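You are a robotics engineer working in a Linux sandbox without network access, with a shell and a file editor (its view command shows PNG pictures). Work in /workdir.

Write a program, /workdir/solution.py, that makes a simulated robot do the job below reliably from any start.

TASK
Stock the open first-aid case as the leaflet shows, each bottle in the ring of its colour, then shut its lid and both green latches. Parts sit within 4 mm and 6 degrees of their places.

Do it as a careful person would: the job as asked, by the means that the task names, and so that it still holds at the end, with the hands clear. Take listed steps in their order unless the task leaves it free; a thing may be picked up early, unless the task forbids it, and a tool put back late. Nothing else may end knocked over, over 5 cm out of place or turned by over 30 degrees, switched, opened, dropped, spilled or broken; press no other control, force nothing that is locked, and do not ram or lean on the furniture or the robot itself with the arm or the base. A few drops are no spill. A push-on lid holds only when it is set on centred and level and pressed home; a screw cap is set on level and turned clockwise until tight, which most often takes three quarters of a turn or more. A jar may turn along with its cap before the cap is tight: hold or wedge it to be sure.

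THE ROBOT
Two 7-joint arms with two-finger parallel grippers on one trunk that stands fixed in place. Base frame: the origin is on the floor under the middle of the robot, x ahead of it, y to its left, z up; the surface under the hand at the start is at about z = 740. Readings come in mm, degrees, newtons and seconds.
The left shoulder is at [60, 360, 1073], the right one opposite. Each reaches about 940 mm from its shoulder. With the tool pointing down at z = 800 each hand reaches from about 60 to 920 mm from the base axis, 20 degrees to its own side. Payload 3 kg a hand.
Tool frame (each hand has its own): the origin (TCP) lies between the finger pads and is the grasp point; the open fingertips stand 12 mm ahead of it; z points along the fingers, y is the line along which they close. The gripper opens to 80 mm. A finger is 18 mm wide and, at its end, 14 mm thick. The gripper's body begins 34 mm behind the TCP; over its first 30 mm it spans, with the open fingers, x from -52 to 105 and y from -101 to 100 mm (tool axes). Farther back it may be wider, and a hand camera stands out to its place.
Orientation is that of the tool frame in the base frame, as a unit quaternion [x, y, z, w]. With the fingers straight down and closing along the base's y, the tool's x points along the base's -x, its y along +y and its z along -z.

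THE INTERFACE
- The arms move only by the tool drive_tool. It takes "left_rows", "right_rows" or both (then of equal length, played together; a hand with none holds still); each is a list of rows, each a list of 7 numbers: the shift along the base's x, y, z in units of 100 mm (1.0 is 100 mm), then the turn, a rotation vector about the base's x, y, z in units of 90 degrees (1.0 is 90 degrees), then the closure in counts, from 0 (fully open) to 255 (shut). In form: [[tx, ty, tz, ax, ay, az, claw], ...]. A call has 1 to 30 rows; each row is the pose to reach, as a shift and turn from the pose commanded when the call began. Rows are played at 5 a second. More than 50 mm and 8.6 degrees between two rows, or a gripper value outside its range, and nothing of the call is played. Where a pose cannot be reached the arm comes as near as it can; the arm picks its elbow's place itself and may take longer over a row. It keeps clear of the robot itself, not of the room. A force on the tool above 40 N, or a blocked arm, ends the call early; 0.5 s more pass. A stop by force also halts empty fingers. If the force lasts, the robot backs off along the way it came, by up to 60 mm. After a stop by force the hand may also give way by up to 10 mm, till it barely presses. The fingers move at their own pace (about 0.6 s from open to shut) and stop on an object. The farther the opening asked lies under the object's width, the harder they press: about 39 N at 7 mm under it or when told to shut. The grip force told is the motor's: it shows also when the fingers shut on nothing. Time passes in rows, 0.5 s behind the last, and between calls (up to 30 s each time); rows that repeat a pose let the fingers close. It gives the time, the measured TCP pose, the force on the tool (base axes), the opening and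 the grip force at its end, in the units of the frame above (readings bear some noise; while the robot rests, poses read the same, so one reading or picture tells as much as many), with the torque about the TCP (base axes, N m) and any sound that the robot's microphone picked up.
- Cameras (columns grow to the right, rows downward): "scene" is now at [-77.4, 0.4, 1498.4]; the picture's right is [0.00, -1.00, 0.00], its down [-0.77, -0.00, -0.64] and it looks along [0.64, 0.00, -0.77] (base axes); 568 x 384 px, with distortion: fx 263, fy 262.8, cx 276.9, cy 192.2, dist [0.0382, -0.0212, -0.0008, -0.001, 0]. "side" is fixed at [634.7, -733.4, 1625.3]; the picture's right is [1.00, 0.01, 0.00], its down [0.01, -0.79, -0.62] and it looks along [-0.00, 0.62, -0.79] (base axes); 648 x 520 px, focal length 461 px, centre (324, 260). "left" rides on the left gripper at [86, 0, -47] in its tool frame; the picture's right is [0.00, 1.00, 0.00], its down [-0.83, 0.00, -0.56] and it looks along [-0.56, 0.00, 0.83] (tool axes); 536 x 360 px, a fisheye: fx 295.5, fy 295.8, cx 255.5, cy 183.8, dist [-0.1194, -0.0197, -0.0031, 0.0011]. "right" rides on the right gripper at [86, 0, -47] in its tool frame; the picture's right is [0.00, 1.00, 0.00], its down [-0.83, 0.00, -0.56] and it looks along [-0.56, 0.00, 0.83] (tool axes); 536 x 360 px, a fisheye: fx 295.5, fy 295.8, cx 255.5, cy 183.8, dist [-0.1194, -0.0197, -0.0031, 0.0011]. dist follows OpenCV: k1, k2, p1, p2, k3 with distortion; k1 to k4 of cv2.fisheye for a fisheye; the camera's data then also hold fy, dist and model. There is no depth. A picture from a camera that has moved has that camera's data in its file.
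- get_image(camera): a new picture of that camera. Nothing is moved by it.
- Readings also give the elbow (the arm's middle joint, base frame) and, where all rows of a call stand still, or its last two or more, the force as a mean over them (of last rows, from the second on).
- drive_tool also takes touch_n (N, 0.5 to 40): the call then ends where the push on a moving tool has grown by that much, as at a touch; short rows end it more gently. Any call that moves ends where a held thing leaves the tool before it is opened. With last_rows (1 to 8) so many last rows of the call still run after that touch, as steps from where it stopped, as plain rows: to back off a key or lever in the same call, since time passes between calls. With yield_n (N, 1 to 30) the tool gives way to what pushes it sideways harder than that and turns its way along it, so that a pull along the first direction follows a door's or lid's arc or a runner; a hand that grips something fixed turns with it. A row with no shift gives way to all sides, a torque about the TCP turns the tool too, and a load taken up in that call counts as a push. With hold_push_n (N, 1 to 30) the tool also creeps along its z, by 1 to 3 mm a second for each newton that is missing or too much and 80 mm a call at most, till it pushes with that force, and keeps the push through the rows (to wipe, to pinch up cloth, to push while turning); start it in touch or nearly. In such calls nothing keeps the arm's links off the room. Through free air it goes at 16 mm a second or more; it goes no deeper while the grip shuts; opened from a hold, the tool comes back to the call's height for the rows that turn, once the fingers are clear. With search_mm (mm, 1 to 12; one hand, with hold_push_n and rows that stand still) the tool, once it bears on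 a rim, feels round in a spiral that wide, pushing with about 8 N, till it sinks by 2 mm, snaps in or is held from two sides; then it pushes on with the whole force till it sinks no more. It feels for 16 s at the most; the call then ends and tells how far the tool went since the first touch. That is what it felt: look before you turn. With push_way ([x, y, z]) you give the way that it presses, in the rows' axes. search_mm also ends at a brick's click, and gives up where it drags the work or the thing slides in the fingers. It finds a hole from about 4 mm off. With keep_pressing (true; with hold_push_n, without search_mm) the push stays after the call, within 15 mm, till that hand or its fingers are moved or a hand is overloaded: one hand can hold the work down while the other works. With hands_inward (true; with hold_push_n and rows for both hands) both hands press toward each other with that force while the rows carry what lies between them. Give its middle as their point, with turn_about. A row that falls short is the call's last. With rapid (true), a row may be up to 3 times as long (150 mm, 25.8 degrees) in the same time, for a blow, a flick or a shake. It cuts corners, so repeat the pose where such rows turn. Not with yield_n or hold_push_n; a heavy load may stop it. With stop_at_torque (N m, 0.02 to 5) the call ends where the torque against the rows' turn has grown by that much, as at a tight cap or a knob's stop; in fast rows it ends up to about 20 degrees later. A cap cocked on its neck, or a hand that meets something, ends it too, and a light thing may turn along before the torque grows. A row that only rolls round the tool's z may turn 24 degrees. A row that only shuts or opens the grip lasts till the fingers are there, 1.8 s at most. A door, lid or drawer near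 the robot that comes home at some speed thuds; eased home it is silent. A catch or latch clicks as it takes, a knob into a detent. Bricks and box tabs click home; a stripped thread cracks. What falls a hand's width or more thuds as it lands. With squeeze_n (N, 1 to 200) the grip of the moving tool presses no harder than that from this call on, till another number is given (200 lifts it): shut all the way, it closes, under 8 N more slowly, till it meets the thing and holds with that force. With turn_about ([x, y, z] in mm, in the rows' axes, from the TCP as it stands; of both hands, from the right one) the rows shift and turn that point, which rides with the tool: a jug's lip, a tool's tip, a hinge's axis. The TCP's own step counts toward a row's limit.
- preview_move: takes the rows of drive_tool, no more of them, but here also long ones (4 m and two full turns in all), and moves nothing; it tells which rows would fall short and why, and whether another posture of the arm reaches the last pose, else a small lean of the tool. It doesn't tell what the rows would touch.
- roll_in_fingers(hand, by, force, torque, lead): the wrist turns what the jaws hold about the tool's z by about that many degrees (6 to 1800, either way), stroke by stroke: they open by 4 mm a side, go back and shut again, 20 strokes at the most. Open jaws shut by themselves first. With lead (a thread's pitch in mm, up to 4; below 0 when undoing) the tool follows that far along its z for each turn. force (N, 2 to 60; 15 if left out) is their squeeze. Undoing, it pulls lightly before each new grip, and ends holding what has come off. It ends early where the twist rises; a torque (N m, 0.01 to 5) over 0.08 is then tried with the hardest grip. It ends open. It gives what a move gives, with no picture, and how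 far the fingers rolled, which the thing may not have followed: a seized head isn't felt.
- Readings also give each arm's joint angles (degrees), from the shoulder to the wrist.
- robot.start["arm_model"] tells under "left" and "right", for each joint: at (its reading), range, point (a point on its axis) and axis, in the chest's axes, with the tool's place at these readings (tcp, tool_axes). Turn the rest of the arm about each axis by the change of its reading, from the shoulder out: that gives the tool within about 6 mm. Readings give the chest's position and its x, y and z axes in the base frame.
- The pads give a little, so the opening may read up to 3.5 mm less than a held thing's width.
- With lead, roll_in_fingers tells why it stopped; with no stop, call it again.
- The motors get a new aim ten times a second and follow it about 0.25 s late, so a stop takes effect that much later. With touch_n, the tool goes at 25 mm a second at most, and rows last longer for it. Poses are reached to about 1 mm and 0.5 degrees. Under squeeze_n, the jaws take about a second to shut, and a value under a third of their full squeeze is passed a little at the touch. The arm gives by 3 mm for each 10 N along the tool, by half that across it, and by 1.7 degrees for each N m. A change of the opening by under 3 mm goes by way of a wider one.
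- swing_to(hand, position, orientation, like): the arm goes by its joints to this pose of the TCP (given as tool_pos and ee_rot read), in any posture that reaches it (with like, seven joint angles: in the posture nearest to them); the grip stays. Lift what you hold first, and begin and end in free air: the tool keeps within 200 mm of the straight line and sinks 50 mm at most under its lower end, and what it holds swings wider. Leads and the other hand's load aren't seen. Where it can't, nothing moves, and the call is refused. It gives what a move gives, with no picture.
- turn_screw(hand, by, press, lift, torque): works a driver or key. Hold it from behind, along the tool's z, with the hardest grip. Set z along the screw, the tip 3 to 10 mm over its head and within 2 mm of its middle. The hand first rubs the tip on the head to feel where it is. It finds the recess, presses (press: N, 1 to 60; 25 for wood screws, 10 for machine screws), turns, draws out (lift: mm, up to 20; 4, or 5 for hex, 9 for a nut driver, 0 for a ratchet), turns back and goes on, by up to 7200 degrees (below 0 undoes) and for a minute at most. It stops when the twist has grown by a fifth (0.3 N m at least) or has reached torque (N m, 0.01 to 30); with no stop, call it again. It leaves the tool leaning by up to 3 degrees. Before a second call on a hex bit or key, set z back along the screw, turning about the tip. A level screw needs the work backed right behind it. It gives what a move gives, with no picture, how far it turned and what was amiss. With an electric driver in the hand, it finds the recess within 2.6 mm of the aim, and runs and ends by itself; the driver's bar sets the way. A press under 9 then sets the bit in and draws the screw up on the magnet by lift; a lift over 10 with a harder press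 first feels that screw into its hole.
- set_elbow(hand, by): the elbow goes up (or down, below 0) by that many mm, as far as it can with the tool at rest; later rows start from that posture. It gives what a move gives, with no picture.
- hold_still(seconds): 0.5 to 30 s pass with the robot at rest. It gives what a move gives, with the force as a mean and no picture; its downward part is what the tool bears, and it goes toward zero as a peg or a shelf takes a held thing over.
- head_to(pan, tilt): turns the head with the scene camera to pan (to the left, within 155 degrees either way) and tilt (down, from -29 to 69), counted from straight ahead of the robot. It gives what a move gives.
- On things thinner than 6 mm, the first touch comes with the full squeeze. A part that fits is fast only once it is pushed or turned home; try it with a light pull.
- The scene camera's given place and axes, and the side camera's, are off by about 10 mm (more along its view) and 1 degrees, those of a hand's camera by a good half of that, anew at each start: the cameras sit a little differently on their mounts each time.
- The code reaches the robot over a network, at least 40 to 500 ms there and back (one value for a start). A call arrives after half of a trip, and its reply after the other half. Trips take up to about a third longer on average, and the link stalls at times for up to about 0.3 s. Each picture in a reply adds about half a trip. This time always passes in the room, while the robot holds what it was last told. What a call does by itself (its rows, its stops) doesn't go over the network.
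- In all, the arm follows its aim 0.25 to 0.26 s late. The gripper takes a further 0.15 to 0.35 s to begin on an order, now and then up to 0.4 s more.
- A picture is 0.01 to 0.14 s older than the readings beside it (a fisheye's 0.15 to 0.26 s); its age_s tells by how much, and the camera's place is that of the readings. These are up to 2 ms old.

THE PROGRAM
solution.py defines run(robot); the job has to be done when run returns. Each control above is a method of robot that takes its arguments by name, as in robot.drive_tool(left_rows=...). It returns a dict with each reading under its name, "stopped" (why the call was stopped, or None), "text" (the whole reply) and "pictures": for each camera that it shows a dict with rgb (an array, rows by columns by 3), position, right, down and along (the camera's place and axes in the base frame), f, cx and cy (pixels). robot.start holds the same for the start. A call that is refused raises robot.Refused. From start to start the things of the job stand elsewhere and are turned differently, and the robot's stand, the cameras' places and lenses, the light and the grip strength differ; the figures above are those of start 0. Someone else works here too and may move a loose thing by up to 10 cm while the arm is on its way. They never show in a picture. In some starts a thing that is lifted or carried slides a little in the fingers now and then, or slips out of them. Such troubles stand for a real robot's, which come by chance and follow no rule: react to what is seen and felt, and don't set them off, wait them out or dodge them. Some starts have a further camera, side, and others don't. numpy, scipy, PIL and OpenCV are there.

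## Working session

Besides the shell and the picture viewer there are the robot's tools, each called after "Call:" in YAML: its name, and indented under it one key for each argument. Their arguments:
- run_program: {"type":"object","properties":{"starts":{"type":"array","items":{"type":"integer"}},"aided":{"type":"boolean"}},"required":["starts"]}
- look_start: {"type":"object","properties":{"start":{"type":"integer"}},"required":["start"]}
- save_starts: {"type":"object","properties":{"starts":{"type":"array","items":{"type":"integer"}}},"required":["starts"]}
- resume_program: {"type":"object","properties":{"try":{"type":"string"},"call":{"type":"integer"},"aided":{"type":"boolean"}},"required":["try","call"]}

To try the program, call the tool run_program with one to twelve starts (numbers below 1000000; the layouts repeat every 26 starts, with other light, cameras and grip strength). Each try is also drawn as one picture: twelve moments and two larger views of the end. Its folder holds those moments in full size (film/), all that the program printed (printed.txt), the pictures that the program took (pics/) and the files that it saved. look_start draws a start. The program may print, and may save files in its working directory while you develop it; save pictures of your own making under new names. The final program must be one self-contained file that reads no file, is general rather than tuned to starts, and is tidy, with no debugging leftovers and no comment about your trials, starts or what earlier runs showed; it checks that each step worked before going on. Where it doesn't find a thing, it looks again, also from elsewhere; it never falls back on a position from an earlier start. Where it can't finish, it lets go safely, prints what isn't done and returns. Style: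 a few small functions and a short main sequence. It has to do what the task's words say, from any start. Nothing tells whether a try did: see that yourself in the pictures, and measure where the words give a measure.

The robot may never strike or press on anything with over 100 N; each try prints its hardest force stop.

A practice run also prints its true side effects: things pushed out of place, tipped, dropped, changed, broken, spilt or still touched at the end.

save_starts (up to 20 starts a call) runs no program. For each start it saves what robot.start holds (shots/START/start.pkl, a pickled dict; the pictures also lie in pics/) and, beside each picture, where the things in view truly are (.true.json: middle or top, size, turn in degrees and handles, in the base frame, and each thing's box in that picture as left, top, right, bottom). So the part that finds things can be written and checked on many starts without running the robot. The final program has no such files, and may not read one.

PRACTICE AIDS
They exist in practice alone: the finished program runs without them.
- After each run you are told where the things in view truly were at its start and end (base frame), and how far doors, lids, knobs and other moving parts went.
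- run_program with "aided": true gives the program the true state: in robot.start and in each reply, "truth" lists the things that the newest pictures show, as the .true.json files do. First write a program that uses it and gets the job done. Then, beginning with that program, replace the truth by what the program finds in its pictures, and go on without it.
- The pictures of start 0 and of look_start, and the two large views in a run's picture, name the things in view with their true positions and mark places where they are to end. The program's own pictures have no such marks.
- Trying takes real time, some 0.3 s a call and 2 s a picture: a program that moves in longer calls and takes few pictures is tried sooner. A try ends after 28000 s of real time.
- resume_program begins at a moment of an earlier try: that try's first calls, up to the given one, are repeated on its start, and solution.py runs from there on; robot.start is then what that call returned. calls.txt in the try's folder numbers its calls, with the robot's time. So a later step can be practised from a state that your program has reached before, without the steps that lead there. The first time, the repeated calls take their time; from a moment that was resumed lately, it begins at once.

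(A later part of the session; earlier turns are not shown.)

Call:
run_program:
  starts: [124,125,126,127,128,129,130,131,132,133,134,147]

```text
start 124: the program ran to its end; ended at 2053 s after 875 calls; force stops 0; side effects: none; picture: runs/041_start124/film.png
truly, at the start (base frame, mm): first-aid case middle [444.0, -16.0, 780.0], turned -2.0 degrees; low divider middle [697.0, 136.0, 767.0], turned -88.0 degrees; tall divider middle [747.0, 137.0, 780.0], turned -88.0 degrees; chest syrup carton middle [472.0, 377.0, 760.0], turned -102.0 degrees; blue wipes pack middle [703.0, 357.0, 754.0], turned 54.0 degrees; spirit bottle middle [730.0, -80.0, 798.0], turned 137.0 degrees; lotion bottle middle [340.0, -519.0, 789.0], turned -144.0 degrees; saline bottle middle [528.0, -412.0, 788.0], turned -149.0 degrees; iodine bottle middle [685.0, -359.0, 784.0], turned -33.0 degrees; bottle carrier middle [756.0, -198.0, 784.0], turned 110.0 degrees; sleeved gauze bandage middle [511.0, -202.0, 754.0], turned 171.0 degrees; sleeved gauze bandage middle [615.0, -308.0, 754.0], turned 175.0 degrees; pink strapping roll middle [378.0, -154.0, 752.0], turned -43.0 degrees; pink strapping roll middle [702.0, -527.0, 752.0], turned 162.0 degrees; blue strapping roll middle [588.0, -181.0, 752.0], turned 74.0 degrees; blue strapping roll middle [579.0, -483.0, 752.0], turned 62.0 degrees
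truly, at the end (base frame, mm): first-aid case middle [444.0, -18.0, 780.0], turned -1.0 degrees; low divider middle [392.0, -19.0, 765.0], turned -91.0 degrees; tall divider middle [479.0, -22.0, 778.0], turned 89.0 degrees; chest syrup carton middle [349.0, -18.0, 764.0], turned 179.0 degrees; blue wipes pack middle [437.0, -19.0, 758.0], turned -1.0 degrees; spirit bottle middle [512.0, 29.0, 806.0], turned 60.0 degrees; lotion bottle middle [550.0, -75.0, 797.0], turned -130.0 degrees; saline bottle middle [558.0, 2.0, 796.0], turned -76.0 degrees; iodine bottle middle [503.0, -48.0, 792.0], turned -20.0 degrees; bottle carrier middle [531.0, -23.0, 788.0], turned -2.0 degrees; sleeved gauze bandage middle [511.0, -202.0, 754.0], turned 171.0 degrees; sleeved gauze bandage middle [615.0, -308.0, 754.0], turned 175.0 degrees; pink strapping roll middle [378.0, -154.0, 752.0], turned -43.0 degrees; pink strapping roll middle [702.0, -527.0, 752.0], turned 162.0 degrees; blue strapping roll middle [588.0, -181.0, 752.0], turned 74.0 degrees; blue strapping roll middle [579.0, -483.0, 752.0], turned 62.0 degrees
987s #169 ! the pink roll is not where it was
Not done: placing the tray, placing the gauze bandage, placing the gauze bandage, placing the blue roll, placing the pink roll, placing the blue roll, placing the pink roll, placing the beige roll, shutting the lid, shutting the left latch, shutting the right latch
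END 2052 real 2072 cpu 535 open: ['tray', 'gauze bandage', 'gauze bandage']

start 125: the program ran to its end; ended at 1656 s after 937 calls; force stops 0; side effects: none; picture: runs/041_start125/film.png
truly, at the start (base frame, mm): first-aid case middle [588.0, -68.0, 780.0], turned -97.0 degrees; low divider middle [733.0, 267.0, 767.0], turned -77.0 degrees; tall divider middle [782.0, 279.0, 780.0], turned -77.0 degrees; chest syrup carton middle [628.0, 440.0, 760.0], turned 140.0 degrees; blue wipes pack middle [788.0, 436.0, 754.0], turned -46.0 degrees; spirit bottle middle [386.0, -144.0, 798.0], turned 51.0 degrees; lotion bottle middle [695.0, -494.0, 789.0], turned 81.0 degrees; saline bottle middle [891.0, -449.0, 788.0], turned 8.0 degrees; iodine bottle middle [706.0, -331.0, 784.0], turned 116.0 degrees; bottle carrier middle [870.0, -9.0, 784.0], turned 91.0 degrees; sleeved gauze bandage middle [452.0, -295.0, 754.0], turned -144.0 degrees; sleeved gauze bandage middle [576.0, -306.0, 754.0], turned 173.0 degrees; pink strapping roll middle [619.0, -444.0, 752.0], turned 67.0 degrees; pink strapping roll middle [473.0, -478.0, 752.0], turned -123.0 degrees; blue strapping roll middle [617.0, -518.0, 752.0], turned 153.0 degrees; blue strapping roll middle [813.0, -382.0, 752.0], turned 97.0 degrees
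truly, at the end (base frame, mm): first-aid case middle [588.0, -67.0, 780.0], turned -156.0 degrees; low divider middle [635.0, -44.0, 765.0], turned 114.0 degrees; tall divider middle [556.0, -78.0, 778.0], turned 114.0 degrees; chest syrup carton middle [674.0, -27.0, 764.0], turned 24.0 degrees; blue wipes pack middle [596.0, -60.0, 758.0], turned -156.0 degrees; spirit bottle middle [550.0, -139.0, 806.0], turned 150.0 degrees; lotion bottle middle [469.0, -63.0, 797.0], turned 89.0 degrees; saline bottle middle [496.0, -134.0, 796.0], turned -118.0 degrees; iodine bottle middle [524.0, -66.0, 792.0], turned -175.0 degrees; bottle carrier middle [510.0, -100.0, 788.0], turned -156.0 degrees; sleeved gauze bandage middle [652.0, -37.0, 806.0], turned -156.0 degrees; sleeved gauze bandage middle [687.0, -22.0, 806.0], turned 24.0 degrees; pink strapping roll middle [568.0, -20.0, 829.0], turned 136.0 degrees; pink strapping roll middle [568.0, -20.0, 804.0], turned -114.0 degrees; blue strapping roll middle [609.0, -111.0, 829.0], turned -169.0 degrees; blue strapping roll middle [608.0, -111.0, 804.0], turned 121.0 degrees
The case is stocked and latched.
END 1656 real 1761 cpu 201 open: []

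start 126: the program ran to its end; ended at 1506 s after 883 calls; force stops 0; side effects: none; picture: runs/041_start126/film.png
truly, at the start (base frame, mm): first-aid case middle [549.0, -69.0, 780.0], turned 97.0 degrees; low divider middle [716.0, 178.0, 767.0], turned -80.0 degrees; tall divider middle [765.0, 187.0, 780.0], turned -80.0 degrees; chest syrup carton middle [496.0, 391.0, 760.0], turned -179.0 degrees; blue wipes pack middle [729.0, 348.0, 754.0], turned -87.0 degrees; spirit bottle middle [330.0, -438.0, 798.0], turned -122.0 degrees; lotion bottle middle [548.0, -411.0, 789.0], turned 15.0 degrees; saline bottle middle [627.0, -271.0, 788.0], turned 18.0 degrees; iodine bottle middle [959.0, -400.0, 784.0], turned -23.0 degrees; bottle carrier middle [742.0, -278.0, 784.0], turned -8.0 degrees; sleeved gauze bandage middle [480.0, -321.0, 754.0], turned 175.0 degrees; sleeved gauze bandage middle [573.0, -295.0, 754.0], turned 179.0 degrees; pink strapping roll middle [394.0, -339.0, 752.0], turned 28.0 degrees; pink strapping roll middle [797.0, -453.0, 752.0], turned 134.0 degrees; blue strapping roll middle [469.0, -426.0, 752.0], turned 15.0 degrees; blue strapping roll middle [660.0, -505.0, 752.0], turned 43.0 degrees
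truly, at the end (base frame, mm): first-aid case middle [548.0, -69.0, 780.0], turned 97.0 degrees; low divider middle [556.0, -121.0, 765.0], turned -173.0 degrees; tall divider middle [546.0, -35.0, 778.0], turned -173.0 degrees; chest syrup carton middle [560.0, -163.0, 764.0], turned 97.0 degrees; blue wipes pack middle [551.0, -77.0, 758.0], turned 97.0 degrees; spirit bottle middle [492.0, -10.0, 806.0], turned -101.0 degrees; lotion bottle middle [589.0, 44.0, 797.0], turned 82.0 degrees; saline bottle middle [512.0, 41.0, 796.0], turned 55.0 degrees; iodine bottle middle [569.0, -7.0, 792.0], turned 88.0 degrees; bottle carrier middle [540.0, 17.0, 788.0], turned 96.0 degrees; sleeved gauze bandage middle [561.0, -178.0, 806.0], turned 97.0 degrees; sleeved gauze bandage middle [558.0, -137.0, 806.0], turned -83.0 degrees; pink strapping roll middle [598.0, -64.0, 804.0], turned 53.0 degrees; pink strapping roll middle [599.0, -63.0, 829.0], turned 156.0 degrees; blue strapping roll middle [500.0, -75.0, 804.0], turned -8.0 degrees; blue strapping roll middle [499.0, -75.0, 829.0], turned -145.0 degrees
The case is stocked and latched.
END 1506 real 1644 cpu 176 open: []

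start 127: the program ran to its end; ended at 1481 s after 881 calls; force stops 0; side effects: none; picture: runs/041_start127/film.png
truly, at the start (base frame, mm): first-aid case middle [687.0, 62.0, 780.0], turned 0.0 degrees; low divider middle [785.0, 352.0, 767.0], turned -74.0 degrees; tall divider middle [833.0, 366.0, 780.0], turned -74.0 degrees; chest syrup carton middle [645.0, 489.0, 760.0], turned 29.0 degrees; blue wipes pack middle [793.0, 545.0, 754.0], turned -64.0 degrees; spirit bottle middle [714.0, -272.0, 798.0], turned -16.0 degrees; lotion bottle middle [848.0, -424.0, 789.0], turned -33.0 degrees; saline bottle middle [422.0, -323.0, 788.0], turned -15.0 degrees; iodine bottle middle [758.0, -339.0, 784.0], turned 119.0 degrees; bottle carrier middle [867.0, -196.0, 784.0], turned -33.0 degrees; sleeved gauze bandage middle [570.0, -215.0, 754.0], turned -178.0 degrees; sleeved gauze bandage middle [664.0, -129.0, 754.0], turned -168.0 degrees; pink strapping roll middle [440.0, -189.0, 752.0], turned 97.0 degrees; pink strapping roll middle [670.0, -349.0, 752.0], turned 8.0 degrees; blue strapping roll middle [753.0, -437.0, 752.0], turned 161.0 degrees; blue strapping roll middle [837.0, -336.0, 752.0], turned -12.0 degrees
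truly, at the end (base frame, mm): first-aid case middle [687.0, 61.0, 780.0], turned -1.0 degrees; low divider middle [635.0, 59.0, 765.0], turned -91.0 degrees; tall divider middle [721.0, 58.0, 778.0], turned -91.0 degrees; chest syrup carton middle [592.0, 60.0, 764.0], turned 0.0 degrees; blue wipes pack middle [677.0, 59.0, 758.0], turned -1.0 degrees; spirit bottle middle [753.0, 109.0, 806.0], turned 27.0 degrees; lotion bottle middle [793.0, 7.0, 797.0], turned 11.0 degrees; saline bottle middle [800.0, 84.0, 796.0], turned -166.0 degrees; iodine bottle middle [746.0, 34.0, 792.0], turned 133.0 degrees; bottle carrier middle [773.0, 58.0, 788.0], turned -2.0 degrees; sleeved gauze bandage middle [578.0, 60.0, 806.0], turned 179.0 degrees; sleeved gauze bandage middle [618.0, 60.0, 806.0], turned 179.0 degrees; pink strapping roll middle [686.0, 10.0, 804.0], turned 36.0 degrees; pink strapping roll middle [686.0, 9.0, 829.0], turned 37.0 degrees; blue strapping roll middle [688.0, 109.0, 829.0], turned -50.0 degrees; blue strapping roll middle [686.0, 109.0, 804.0], turned 32.0 degrees
The case is stocked and latched.
END 1481 real 1540 cpu 157 open: []

start 128: the program ran to its end; ended at 1697 s after 986 calls; force stops 0; side effects: none; picture: runs/041_start128/film.png
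truly, at the start (base frame, mm): first-aid case middle [638.0, 84.0, 780.0], turned 22.0 degrees; low divider middle [765.0, 315.0, 767.0], turned -90.0 degrees; tall divider middle [815.0, 315.0, 780.0], turned -90.0 degrees; chest syrup carton middle [605.0, 544.0, 760.0], turned -115.0 degrees; blue wipes pack middle [752.0, 477.0, 754.0], turned 161.0 degrees; spirit bottle middle [596.0, -354.0, 798.0], turned -170.0 degrees; lotion bottle middle [352.0, -265.0, 789.0], turned 137.0 degrees; saline bottle middle [895.0, 102.0, 788.0], turned 51.0 degrees; iodine bottle middle [788.0, -259.0, 784.0], turned 11.0 degrees; bottle carrier middle [878.0, -134.0, 784.0], turned -5.0 degrees; sleeved gauze bandage middle [452.0, -130.0, 754.0], turned -165.0 degrees; sleeved gauze bandage middle [613.0, -212.0, 754.0], turned 160.0 degrees; pink strapping roll middle [844.0, -347.0, 752.0], turned 67.0 degrees; pink strapping roll middle [627.0, -430.0, 752.0], turned 122.0 degrees; blue strapping roll middle [697.0, -161.0, 752.0], turned -123.0 degrees; blue strapping roll middle [503.0, -290.0, 752.0], turned 129.0 degrees
truly, at the end (base frame, mm): first-aid case middle [638.0, 83.0, 780.0], turned 22.0 degrees; low divider middle [590.0, 62.0, 765.0], turned 112.0 degrees; tall divider middle [670.0, 94.0, 778.0], turned 112.0 degrees; chest syrup carton middle [550.0, 46.0, 764.0], turned -158.0 degrees; blue wipes pack middle [631.0, 78.0, 758.0], turned -158.0 degrees; spirit bottle middle [678.0, 153.0, 806.0], turned 123.0 degrees; lotion bottle middle [756.0, 74.0, 797.0], turned -18.0 degrees; saline bottle middle [733.0, 147.0, 796.0], turned -147.0 degrees; iodine bottle middle [703.0, 80.0, 792.0], turned 48.0 degrees; bottle carrier middle [717.0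, 113.0, 788.0], turned 21.0 degrees; sleeved gauze bandage middle [575.0, 54.0, 806.0], turned -158.0 degrees; sleeved gauze bandage middle [537.0, 40.0, 806.0], turned -158.0 degrees; pink strapping roll middle [656.0, 33.0, 804.0], turned 119.0 degrees; pink strapping roll middle [657.0, 33.0, 829.0], turned 130.0 degrees; blue strapping roll middle [620.0, 126.0, 804.0], turned -146.0 degrees; blue strapping roll middle [620.0, 125.0, 829.0], turned -7.0 degrees
656s #118 ! a move was stopped: stopped in row 1 (right hand): the held thing left the tool; the co
766s #141 ! the fingers did not get to the saline bottle
1203s #254 ! a swing was stopped: stopped (right hand): the held thing left the tool; the commanded
The case is stocked and latched.
END 1697 real 1742 cpu 214 open: []

start 129: the program ran to its end; ended at 1793 s after 991 calls; force stops 0; side effects: none; picture: runs/041_start129/film.png
truly, at the start (base frame, mm): first-aid case middle [632.0, -63.0, 780.0], turned -179.0 degrees; low divider middle [729.0, 186.0, 767.0], turned -91.0 degrees; tall divider middle [779.0, 185.0, 780.0], turned -91.0 degrees; chest syrup carton middle [481.0, 358.0, 760.0], turned -87.0 degrees; blue wipes pack middle [697.0, 422.0, 754.0], turned 24.0 degrees; spirit bottle middle [767.0, -419.0, 798.0], turned 78.0 degrees; lotion bottle middle [846.0, -470.0, 789.0], turned 56.0 degrees; saline bottle middle [657.0, -463.0, 788.0], turned 113.0 degrees; iodine bottle middle [592.0, -478.0, 784.0], turned -51.0 degrees; bottle carrier middle [880.0, -176.0, 784.0], turned 3.0 degrees; sleeved gauze bandage middle [497.0, -320.0, 754.0], turned 168.0 degrees; sleeved gauze bandage middle [569.0, -314.0, 754.0], turned -173.0 degrees; pink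 strapping roll middle [364.0, -193.0, 752.0], turned 172.0 degrees; pink strapping roll middle [345.0, -321.0, 752.0], turned -26.0 degrees; blue strapping roll middle [676.0, -296.0, 752.0], turned 59.0 degrees; blue strapping roll middle [323.0, -435.0, 752.0], turned 164.0 degrees
truly, at the end (base frame, mm): first-aid case middle [670.0, 19.0, 780.0], turned 162.0 degrees; low divider middle [720.0, 3.0, 765.0], turned 71.0 degrees; tall divider middle [639.0, 32.0, 778.0], turned -108.0 degrees; chest syrup carton middle [762.0, -9.0, 764.0], turned 161.0 degrees; blue wipes pack middle [679.0, 17.0, 758.0], turned 161.0 degrees; spirit bottle middle [594.0, -8.0, 806.0], turned -120.0 degrees; lotion bottle middle [586.0, 102.0, 797.0], turned 89.0 degrees; saline bottle middle [556.0, 31.0, 796.0], turned -10.0 degrees; iodine bottle middle [624.0, 64.0, 792.0], turned -54.0 degrees; bottle carrier middle [590.0, 47.0, 788.0], turned 161.0 degrees; sleeved gauze bandage middle [735.0, -1.0, 806.0], turned -19.0 degrees; sleeved gauze bandage middle [774.0, -14.0, 806.0], turned -19.0 degrees; pink strapping roll middle [686.0, 70.0, 804.0], turned 153.0 degrees; pink strapping roll middle [686.0, 70.0, 829.0], turned 150.0 degrees; blue strapping roll middle [654.0, -25.0, 829.0], turned 146.0 degrees; blue strapping roll middle [654.0, -26.0, 804.0], turned -124.0 degrees
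692s #127 ! a move was stopped: stopped in row 1 (right hand): the held thing left the tool; the co
The case is stocked and latched.
END 1793 real 1865 cpu 218 open: []

start 130: the program ran to its end; ended at 1578 s after 924 calls; force stops 0; side effects: none; picture: runs/041_start130/film.png
truly, at the start (base frame, mm): first-aid case middle [509.0, 0.0, 780.0], turned 138.0 degrees; low divider middle [721.0, 187.0, 767.0], turned -92.0 degrees; tall divider middle [771.0, 186.0, 780.0], turned -92.0 degrees; chest syrup carton middle [387.0, 412.0, 760.0], turned 52.0 degrees; blue wipes pack middle [632.0, 489.0, 754.0], turned -157.0 degrees; spirit bottle middle [651.0, -289.0, 798.0], turned 60.0 degrees; lotion bottle middle [634.0, -381.0, 789.0], turned -168.0 degrees; saline bottle middle [688.0, -203.0, 788.0], turned 80.0 degrees; iodine bottle middle [900.0, -403.0, 784.0], turned -116.0 degrees; bottle carrier middle [791.0, -221.0, 784.0], turned 178.0 degrees; sleeved gauze bandage middle [490.0, -244.0, 754.0], turned -157.0 degrees; sleeved gauze bandage middle [568.0, -275.0, 754.0], turned 176.0 degrees; pink strapping roll middle [794.0, -404.0, 752.0], turned -74.0 degrees; pink strapping roll middle [724.0, -452.0, 752.0], turned -52.0 degrees; blue strapping roll middle [430.0, -505.0, 752.0], turned 118.0 degrees; blue strapping roll middle [340.0, -251.0, 752.0], turned 149.0 degrees
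truly, at the end (base frame, mm): first-aid case middle [513.0, 1.0, 780.0], turned 138.0 degrees; low divider middle [554.0, -32.0, 765.0], turned -132.0 degrees; tall divider middle [490.0, 26.0, 778.0], turned -132.0 degrees; chest syrup carton middle [586.0, -60.0, 764.0], turned 138.0 degrees; blue wipes pack middle [522.0, -2.0, 758.0], turned 137.0 degrees; spirit bottle middle [434.0, 6.0, 806.0], turned 123.0 degrees; lotion bottle middle [471.0, 112.0, 797.0], turned -165.0 degrees; saline bottle middle [415.0, 58.0, 796.0], turned -157.0 degrees; iodine bottle middle [490.0, 61.0, 792.0], turned 37.0 degrees; bottle carrier middle [452.0, 59.0, 788.0], turned 138.0 degrees; sleeved gauze bandage middle [595.0, -70.0, 806.0], turned -41.0 degrees; sleeved gauze bandage middle [565.0, -44.0, 806.0], turned 138.0 degrees; pink strapping roll middle [548.0, 40.0, 804.0], turned 5.0 degrees; pink strapping roll middle [547.0, 39.0, 829.0], turned -3.0 degrees; blue strapping roll middle [480.0, -34.0, 804.0], turned 150.0 degrees; blue strapping roll middle [481.0, -35.0, 829.0], turned -103.0 degrees
The case is stocked and latched.
END 1578 real 1713 cpu 192 open: []

start 131: the program ran to its end; ended at 1672 s after 912 calls; force stops 0; side effects: none; picture: runs/041_start131/film.png
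truly, at the start (base frame, mm): first-aid case middle [397.0, -54.0, 780.0], turned 39.0 degrees; low divider middle [725.0, 216.0, 767.0], turned -113.0 degrees; tall divider middle [771.0, 196.0, 780.0], turned -113.0 degrees; chest syrup carton middle [566.0, 400.0, 760.0], turned -48.0 degrees; blue wipes pack middle [756.0, 421.0, 754.0], turned -155.0 degrees; spirit bottle middle [589.0, -485.0, 798.0], turned -5.0 degrees; lotion bottle middle [808.0, -379.0, 789.0], turned -135.0 degrees; saline bottle middle [653.0, -472.0, 788.0], turned -24.0 degrees; iodine bottle middle [951.0, -350.0, 784.0], turned -142.0 degrees; bottle carrier middle [861.0, -39.0, 784.0], turned -25.0 degrees; sleeved gauze bandage middle [505.0, -305.0, 754.0], turned 167.0 degrees; sleeved gauze bandage middle [595.0, -326.0, 754.0], turned 176.0 degrees; pink strapping roll middle [658.0, -361.0, 752.0], turned -124.0 degrees; pink strapping roll middle [505.0, -413.0, 752.0], turned 23.0 degrees; blue strapping roll middle [361.0, -264.0, 752.0], turned 59.0 degrees; blue strapping roll middle [341.0, -395.0, 752.0], turned 1.0 degrees
truly, at the end (base frame, mm): first-aid case middle [396.0, -57.0, 780.0], turned 40.0 degrees; low divider middle [357.0, -92.0, 765.0], turned 130.0 degrees; tall divider middle [424.0, -38.0, 778.0], turned -50.0 degrees; chest syrup carton middle [324.0, -119.0, 764.0], turned -141.0 degrees; blue wipes pack middle [391.0, -65.0, 758.0], turned 40.0 degrees; spirit bottle middle [417.0, 22.0, 806.0], turned 65.0 degrees; lotion bottle middle [516.0, -29.0, 797.0], turned -50.0 degrees; saline bottle middle [470.0, 34.0, 796.0], turned 30.0 degrees; iodine bottle middle [463.0, -40.0, 792.0], turned 93.0 degrees; bottle carrier middle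 [466.0, -4.0, 788.0], turned 40.0 degrees; sleeved gauze bandage middle [312.0, -129.0, 806.0], turned 40.0 degrees; sleeved gauze bandage middle [343.0, -103.0, 806.0], turned 40.0 degrees; pink strapping roll middle [428.0, -97.0, 804.0], turned -70.0 degrees; pink strapping roll middle [429.0, -97.0, 829.0], turned 62.0 degrees; blue strapping roll middle [364.0, -20.0, 829.0], turned 159.0 degrees; blue strapping roll middle [364.0, -20.0, 804.0], turned 11.0 degrees
The case is stocked and latched.
END 1672 real 1816 cpu 203 open: []

start 132: the program ran to its end; ended at 1658 s after 947 calls; force stops 0; side effects: none; picture: runs/041_start132/film.png
truly, at the start (base frame, mm): first-aid case middle [527.0, 71.0, 780.0], turned 172.0 degrees; low divider middle [811.0, 394.0, 767.0], turned -97.0 degrees; tall divider middle [861.0, 388.0, 780.0], turned -97.0 degrees; chest syrup carton middle [669.0, 571.0, 760.0], turned -127.0 degrees; blue wipes pack middle [822.0, 568.0, 754.0], turned 148.0 degrees; spirit bottle middle [742.0, -251.0, 798.0], turned -44.0 degrees; lotion bottle middle [754.0, -162.0, 789.0], turned -12.0 degrees; saline bottle middle [704.0, -396.0, 788.0], turned 117.0 degrees; iodine bottle middle [895.0, -353.0, 784.0], turned -174.0 degrees; bottle carrier middle [885.0, 39.0, 784.0], turned 179.0 degrees; sleeved gauze bandage middle [620.0, -152.0, 754.0], turned 179.0 degrees; sleeved gauze bandage middle [671.0, -145.0, 754.0], turned 180.0 degrees; pink strapping roll middle [657.0, -266.0, 752.0], turned 90.0 degrees; pink strapping roll middle [662.0, -334.0, 752.0], turned 158.0 degrees; blue strapping roll middle [422.0, -263.0, 752.0], turned 46.0 degrees; blue strapping roll middle [777.0, 70.0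, 752.0], turned 33.0 degrees
truly, at the end (base frame, mm): first-aid case middle [526.0, 73.0, 780.0], turned 171.0 degrees; low divider middle [577.0, 67.0, 765.0], turned 81.0 degrees; tall divider middle [493.0, 80.0, 778.0], turned -99.0 degrees; chest syrup carton middle [621.0, 61.0, 764.0], turned 171.0 degrees; blue wipes pack middle [532.0, 75.0, 758.0], turned 171.0 degrees; spirit bottle middle [456.0, 35.0, 806.0], turned 21.0 degrees; lotion bottle middle [429.0, 143.0, 797.0], turned -36.0 degrees; saline bottle middle [412.0, 67.0, 796.0], turned -117.0 degrees; iodine bottle middle [473.0, 110.0, 792.0], turned -2.0 degrees; bottle carrier middle [443.0, 89.0, 788.0], turned 171.0 degrees; sleeved gauze bandage middle [634.0, 58.0, 806.0], turned -9.0 degrees; sleeved gauze bandage middle [595.0, 65.0, 806.0], turned 171.0 degrees; pink strapping roll middle [534.0, 125.0, 829.0], turned 172.0 degrees; pink strapping roll middle [535.0, 125.0, 804.0], turned 173.0 degrees; blue strapping roll middle [518.0, 27.0, 829.0], turned 67.0 degrees; blue strapping roll middle [518.0, 26.0, 804.0], turned 55.0 degrees
1348s #293 ! a move was stopped: stopped in row 9 (right hand): the held thing left the tool; the c
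The case is stocked and latched.
END 1658 real 1755 cpu 198 open: []

start 133: the program ran to its end; ended at 1930 s after 969 calls; force stops 0; side effects: none; picture: runs/041_start133/film.png
truly, at the start (base frame, mm): first-aid case middle [444.0, -5.0, 780.0], turned -138.0 degrees; low divider middle [705.0, 234.0, 767.0], turned -122.0 degrees; tall divider middle [747.0, 208.0, 780.0], turned -122.0 degrees; chest syrup carton middle [558.0, 455.0, 760.0], turned -146.0 degrees; blue wipes pack middle [735.0, 489.0, 754.0], turned -78.0 degrees; spirit bottle middle [725.0, -300.0, 798.0], turned 123.0 degrees; lotion bottle middle [633.0, -402.0, 789.0], turned 108.0 degrees; saline bottle middle [845.0, -323.0, 788.0], turned 144.0 degrees; iodine bottle middle [526.0, -476.0, 784.0], turned -52.0 degrees; bottle carrier middle [871.0, -133.0, 784.0], turned 47.0 degrees; sleeved gauze bandage middle [506.0, -245.0, 754.0], turned 180.0 degrees; sleeved gauze bandage middle [657.0, -194.0, 754.0], turned 179.0 degrees; pink strapping roll middle [404.0, -363.0, 752.0], turned -87.0 degrees; pink strapping roll middle [575.0, -282.0, 752.0], turned -174.0 degrees; blue strapping roll middle [860.0, -460.0, 752.0], turned 49.0 degrees; blue strapping roll middle [737.0, -68.0, 752.0], turned 166.0 degrees
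truly, at the end (base frame, mm): first-aid case middle [443.0, -1.0, 780.0], turned -137.0 degrees; low divider middle [479.0, 35.0, 765.0], turned 133.0 degrees; tall divider middle [416.0, -23.0, 778.0], turned 133.0 degrees; chest syrup carton middle [512.0, 65.0, 764.0], turned -138.0 degrees; blue wipes pack middle [448.0, 7.0, 758.0], turned -138.0 degrees; spirit bottle middle [430.0, -80.0, 806.0], turned -13.0 degrees; lotion bottle middle [329.0, -33.0, 797.0], turned -180.0 degrees; saline bottle middle [378.0, -93.0, 796.0], turned -23.0 degrees; iodine bottle middle [382.0, -19.0, 792.0], turned 21.0 degrees; bottle carrier middle [379.0, -56.0, 788.0], turned -138.0 degrees; sleeved gauze bandage middle [523.0, 74.0, 806.0], turned 42.0 degrees; sleeved gauze bandage middle [492.0, 48.0, 806.0], turned 43.0 degrees; pink strapping roll middle [408.0, 38.0, 804.0], turned -29.0 degrees; pink strapping roll middle [409.0, 37.0, 829.0], turned 139.0 degrees; blue strapping roll middle [476.0, -36.0, 804.0], turned 102.0 degrees; blue strapping roll middle [476.0, -36.0, 829.0], turned -61.0 degrees
832s #137 ! a move was stopped: stopped in row 2 (right hand): the held thing left the tool; the co
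962s #169 ! the tray is not where it was
The case is stocked and latched.
END 1930 real 1981 cpu 268 open: []

start 134: the program ran to its end; ended at 1756 s after 968 calls; force stops 0; side effects: none; picture: runs/041_start134/film.png
truly, at the start (base frame, mm): first-aid case middle [629.0, 44.0, 780.0], turned 84.0 degrees; low divider middle [703.0, 298.0, 767.0], turned -81.0 degrees; tall divider middle [752.0, 306.0, 780.0], turned -81.0 degrees; chest syrup carton middle [630.0, 566.0, 760.0], turned 102.0 degrees; blue wipes pack middle [727.0, 443.0, 754.0], turned 108.0 degrees; spirit bottle middle [883.0, -384.0, 798.0], turned 156.0 degrees; lotion bottle middle [711.0, -332.0, 789.0], turned 4.0 degrees; saline bottle middle [875.0, -306.0, 788.0], turned -58.0 degrees; iodine bottle middle [807.0, -306.0, 784.0], turned -46.0 degrees; bottle carrier middle [887.0, -97.0, 784.0], turned 15.0 degrees; sleeved gauze bandage middle [499.0, -186.0, 754.0], turned 174.0 degrees; sleeved gauze bandage middle [591.0, -189.0, 754.0], turned -179.0 degrees; pink strapping roll middle [769.0, -150.0, 752.0], turned 134.0 degrees; pink strapping roll middle [632.0, -396.0, 752.0], turned -172.0 degrees; blue strapping roll middle [547.0, -350.0, 752.0], turned -150.0 degrees; blue strapping roll middle [738.0, -253.0, 752.0], turned 162.0 degrees
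truly, at the end (base frame, mm): first-aid case middle [628.0, 45.0, 780.0], turned 84.0 degrees; low divider middle [625.0, -8.0, 765.0], turned 174.0 degrees; tall divider middle [634.0, 78.0, 778.0], turned 174.0 degrees; chest syrup carton middle [620.0, -50.0, 764.0], turned -96.0 degrees; blue wipes pack middle [629.0, 34.0, 758.0], turned 86.0 degrees; spirit bottle middle [587.0, 115.0, 806.0], turned -46.0 degrees; lotion bottle middle [694.0, 144.0, 797.0], turned -63.0 degrees; saline bottle middle [618.0, 159.0, 796.0], turned 25.0 degrees; iodine bottle middle [663.0, 100.0, 792.0], turned -128.0 degrees; bottle carrier middle [640.0, 130.0, 788.0], turned 83.0 degrees; sleeved gauze bandage middle [617.0, -64.0, 806.0], turned 84.0 degrees; sleeved gauze bandage middle [622.0, -23.0, 806.0], turned -96.0 degrees; pink strapping roll middle [680.0, 40.0, 804.0], turned 158.0 degrees; pink strapping roll middle [679.0, 39.0, 829.0], turned -145.0 degrees; blue strapping roll middle [581.0, 51.0, 829.0], turned 173.0 degrees; blue strapping roll middle [581.0, 50.0, 804.0], turned 126.0 degrees
395s #58 ! the syrup carton is not where it was
1269s #272 ! the pink roll is not where it was
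The case is stocked and latched.
END 1756 real 1863 cpu 239 open: []

start 147: the program ran to its end; ended at 1585 s after 915 calls; force stops 0; side effects: none; picture: runs/041_start147/film.png
truly, at the start (base frame, mm): first-aid case middle [615.0, 116.0, 780.0], turned -89.0 degrees; low divider middle [695.0, 354.0, 767.0], turned -88.0 degrees; tall divider middle [745.0, 356.0, 780.0], turned -88.0 degrees; chest syrup carton middle [644.0, 496.0, 760.0], turned 84.0 degrees; blue wipes pack middle [674.0, 610.0, 754.0], turned -124.0 degrees; spirit bottle middle [653.0, -280.0, 798.0], turned 173.0 degrees; lotion bottle middle [791.0, -228.0, 789.0], turned 69.0 degrees; saline bottle middle [682.0, -80.0, 788.0], turned -67.0 degrees; iodine bottle middle [524.0, -320.0, 784.0], turned 78.0 degrees; bottle carrier middle [863.0, -6.0, 784.0], turned -173.0 degrees; sleeved gauze bandage middle [473.0, -59.0, 754.0], turned 170.0 degrees; sleeved gauze bandage middle [556.0, -146.0, 754.0], turned -166.0 degrees; pink strapping roll middle [369.0, -254.0, 752.0], turned -70.0 degrees; pink strapping roll middle [359.0, -186.0, 752.0], turned -124.0 degrees; blue strapping roll middle [481.0, -215.0, 752.0], turned -72.0 degrees; blue strapping roll middle [348.0, -13.0, 752.0], turned 41.0 degrees
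truly, at the end (base frame, mm): first-aid case middle [574.0, 75.0, 780.0], turned -29.0 degrees; low divider middle [527.0, 98.0, 765.0], turned -119.0 degrees; tall divider middle [603.0, 57.0, 778.0], turned -119.0 degrees; chest syrup carton middle [490.0, 119.0, 764.0], turned 151.0 degrees; blue wipes pack middle [565.0, 78.0, 758.0], turned 151.0 degrees; spirit bottle middle [654.0, 88.0, 806.0], turned 85.0 degrees; lotion bottle middle [644.0, -22.0, 797.0], turned 56.0 degrees; saline bottle middle [685.0, 43.0, 796.0], turned -20.0 degrees; iodine bottle middle [614.0, 22.0, 792.0], turned 79.0 degrees; bottle carrier middle [649.0, 32.0, 788.0], turned -29.0 degrees; sleeved gauze bandage middle [476.0, 127.0, 806.0], turned 151.0 degrees; sleeved gauze bandage middle [512.0, 107.0, 806.0], turned 151.0 degrees; pink strapping roll middle [548.0, 31.0, 829.0], turned -68.0 degrees; pink strapping roll middle [549.0, 30.0, 804.0], turned -153.0 degrees; blue strapping roll middle [596.0, 118.0, 804.0], turned -41.0 degrees; blue strapping roll middle [597.0, 118.0, 829.0], turned 73.0 degrees
960s #196 ! the gauze bandage is not where it was
The case is stocked and latched.
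END 1585 real 1708 cpu 186 open: []
```

```bash
cd /workdir; grep -E "TROUBLE|drop|seek|plan| way|drag|meet|missed|sweep|stock|watch|slid|review" runs/041_start124/log.txt | cut -c1-150 | head -50; for s in 128 133; do echo == $s;  grep -E "TROUBLE|drop|seek|plan| way|drag|meet|missed|sweep|watch|slid" runs/041_start$s/log.txt | cut -c1-130 | awk '/TROUBLE/{f=1} f' | head -14; done
```

```text
93s #0 stock case [] 105.00
93s #1 plan tall divider left direct 7.10 [0.0 0.0 66.0]
230s #22 plan low divider left direct 20.54 [25.0 0.0 40.0]
334s #41 plan syrup carton left direct 18.99 [0.0 0.0 41.1]
425s #54 plan wipes pack left direct 19.86 [0.0 0.0 29.9]
506s #67 plan bottle carrier right direct 5.17 [0.0 0.0 74.0]
608s #82 plan iodine bottle right direct 4.92 [0.0 0.0 80.0]
684s #102 plan saline bottle right direct 5.07 [0.0 0.0 88.0]
754s #119 plan lotion bottle right direct 13.57 [0.0 0.0 90.0]
841s #138 plan spirit bottle right direct 5.21 [0.0 0.0 108.0]
947s #156 review low divider 0.35 [0.8 0.2]
947s #157 review tall divider 0.46 [1.4 0.0]
947s #158 review syrup carton 0.62 [0.1 0.0]
947s #159 review wipes pack 0.70 [1.9 0.3]
947s #160 review bottle carrier 0.48 [1.4 1.0]
947s #161 review iodine bottle 0.52 [0.5 0.0]
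947s #162 review saline bottle 0.58 [1.4 0.0]
947s #163 review lotion bottle 0.64 [1.0 0.0]
947s #164 review spirit bottle 0.50 [1.3 0.0]
947s #165 way case ['pink roll'] [-40.0 -40.0 0.0 0.0 -0.0 60.0]
947s #166 plan pink roll right proper 8.58 [0.0 0.0 20.0]
987s #169 TROUBLE case the pink roll is not where it was
1021s #171 seek pink roll False 0.36 [-0.0 1.1 -12.7] 0.00 False
1021s #172 way case ['pink roll'] [-40.0 -40.0 0.0 0.0 -0.0 60.0]
1021s #173 plan pink roll right proper 8.09 [0.0 0.0 20.0]
1066s #176 TROUBLE case the pink roll is not where it was
1099s #178 seek pink roll False 0.34 [-0.0 0.7 -12.7] 0.00 False
1099s #179 way case ['pink roll'] [-40.0 -40.0 0.0 0.0 -0.0 60.0]
1099s #180 plan pink roll right proper 8.45 [0.0 0.0 20.0]
1143s #183 TROUBLE case the pink roll is not where it was
1176s #185 seek pink roll False 0.34 [1.5 0.6 -12.7] 0.00 False
1176s #186 way case ['pink roll'] [-40.0 -40.0 0.0 0.0 -0.0 60.0]
1176s #187 plan pink roll right proper 8.13 [0.0 0.0 20.0]
1222s #190 TROUBLE case the pink roll is not where it was
1254s #192 seek pink roll False 0.34 [-0.9 0.5 -12.7] 0.00 False
1254s #193 way case ['pink roll'] [-40.0 -40.0 0.0 0.0 -0.0 60.0]
1254s #194 plan pink roll right proper 8.55 [0.0 0.0 20.0]
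1299s #197 TROUBLE case the pink roll is not where it was
1333s #199 seek pink roll False 0.33 [-0.3 1.4 -12.7] 0.00 False
1333s #200 way case ['pink roll'] [-40.0 -40.0 0.0 0.0 -0.0 60.0]
1333s #201 plan pink roll right proper 8.46 [0.0 0.0 20.0]
1373s #204 TROUBLE case the pink roll is not where it was
1412s #206 seek pink roll False 0.34 [-0.6 0.7 -12.7] 0.00 False
1412s #207 way case ['pink roll'] [-40.0 -40.0 0.0 0.0 -0.0 60.0]
1412s #208 plan pink roll right proper 8.38 [0.0 0.0 20.0]
1456s #211 TROUBLE case the pink roll is not where it was
1492s #213 seek pink roll False 0.34 [0.2 0.7 -12.7] 0.00 False
1492s #214 way case ['pink roll'] [-40.0 -40.0 0.0 0.0 -0.0 60.0]
1492s #215 plan pink roll right proper 8.38 [0.0 0.0 20.0]
1536s #218 TROUBLE case the pink roll is not where it was
== 128
656s #118 TROUBLE case a move was stopped: stopped in row 1 (right hand): the held thing left the tool; the commanded pose is now 
685s #120 seek spirit bottle False 0.73 [2.2 2.0 33.0] 0.00 False
685s #121 plan spirit bottle right direct 5.52 [0.0 0.0 108.0]
742s #138 plan saline bottle left direct 30.87 [0.0 0.0 88.0]
766s #141 TROUBLE case the fingers did not get to the saline bottle
790s #143 seek saline bottle False 0.86 [-0.5 0.4 23.0] 0.00 False
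790s #144 plan saline bottle left direct 24.31 [0.0 0.0 88.0]
879s #171 plan tray left direct 10.56 [14.0 0.0 52.0]
956s #183 plan gauze bandage right direct 15.14 [0.0 5.0 -20.0]
1014s #200 plan gauze bandage right direct 12.43 [0.0 5.0 0.0]
1064s #217 plan blue roll right direct 11.85 [0.0 0.0 20.0]
1120s #233 plan pink roll right direct 10.14 [0.0 0.0 20.0]
1178s #250 plan blue roll right direct 7.13 [0.0 0.0 20.0]
1203s #254 TROUBLE case a swing was stopped: stopped (right hand): the held thing left the tool; the commanded pose is now the mea
== 133
832s #137 TROUBLE case a move was stopped: stopped in row 2 (right hand): the held thing left the tool; the commanded pose is now 
856s #139 seek spirit bottle False 0.76 [2.0 0.4 33.0] 0.00 False
856s #140 plan spirit bottle right direct 5.29 [0.0 0.0 108.0]
948s #167 plan tray left direct 5.21 [14.0 0.0 52.0]
962s #169 TROUBLE case the tray is not where it was
989s #171 seek tray False 0.73 [-65.5 25.3 6.5] 0.00 False
989s #172 plan tray left direct 8.75 [14.0 0.0 52.0]
1067s #182 plan gauze bandage right direct 20.11 [0.0 5.0 40.0]
1164s #202 plan gauze bandage right direct 32.02 [0.0 5.0 40.0]
1250s #219 plan blue roll right direct 13.65 [0.0 0.0 20.0]
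1333s #239 plan pink roll right direct 17.92 [0.0 0.0 20.0]
1436s #259 plan blue roll right direct 15.17 [0.0 0.0 20.0]
1512s #275 plan pink roll right direct 11.08 [0.0 0.0 20.0]
1590s #292 plan beige roll right direct 12.24 [0.0 0.0 42.0]
```

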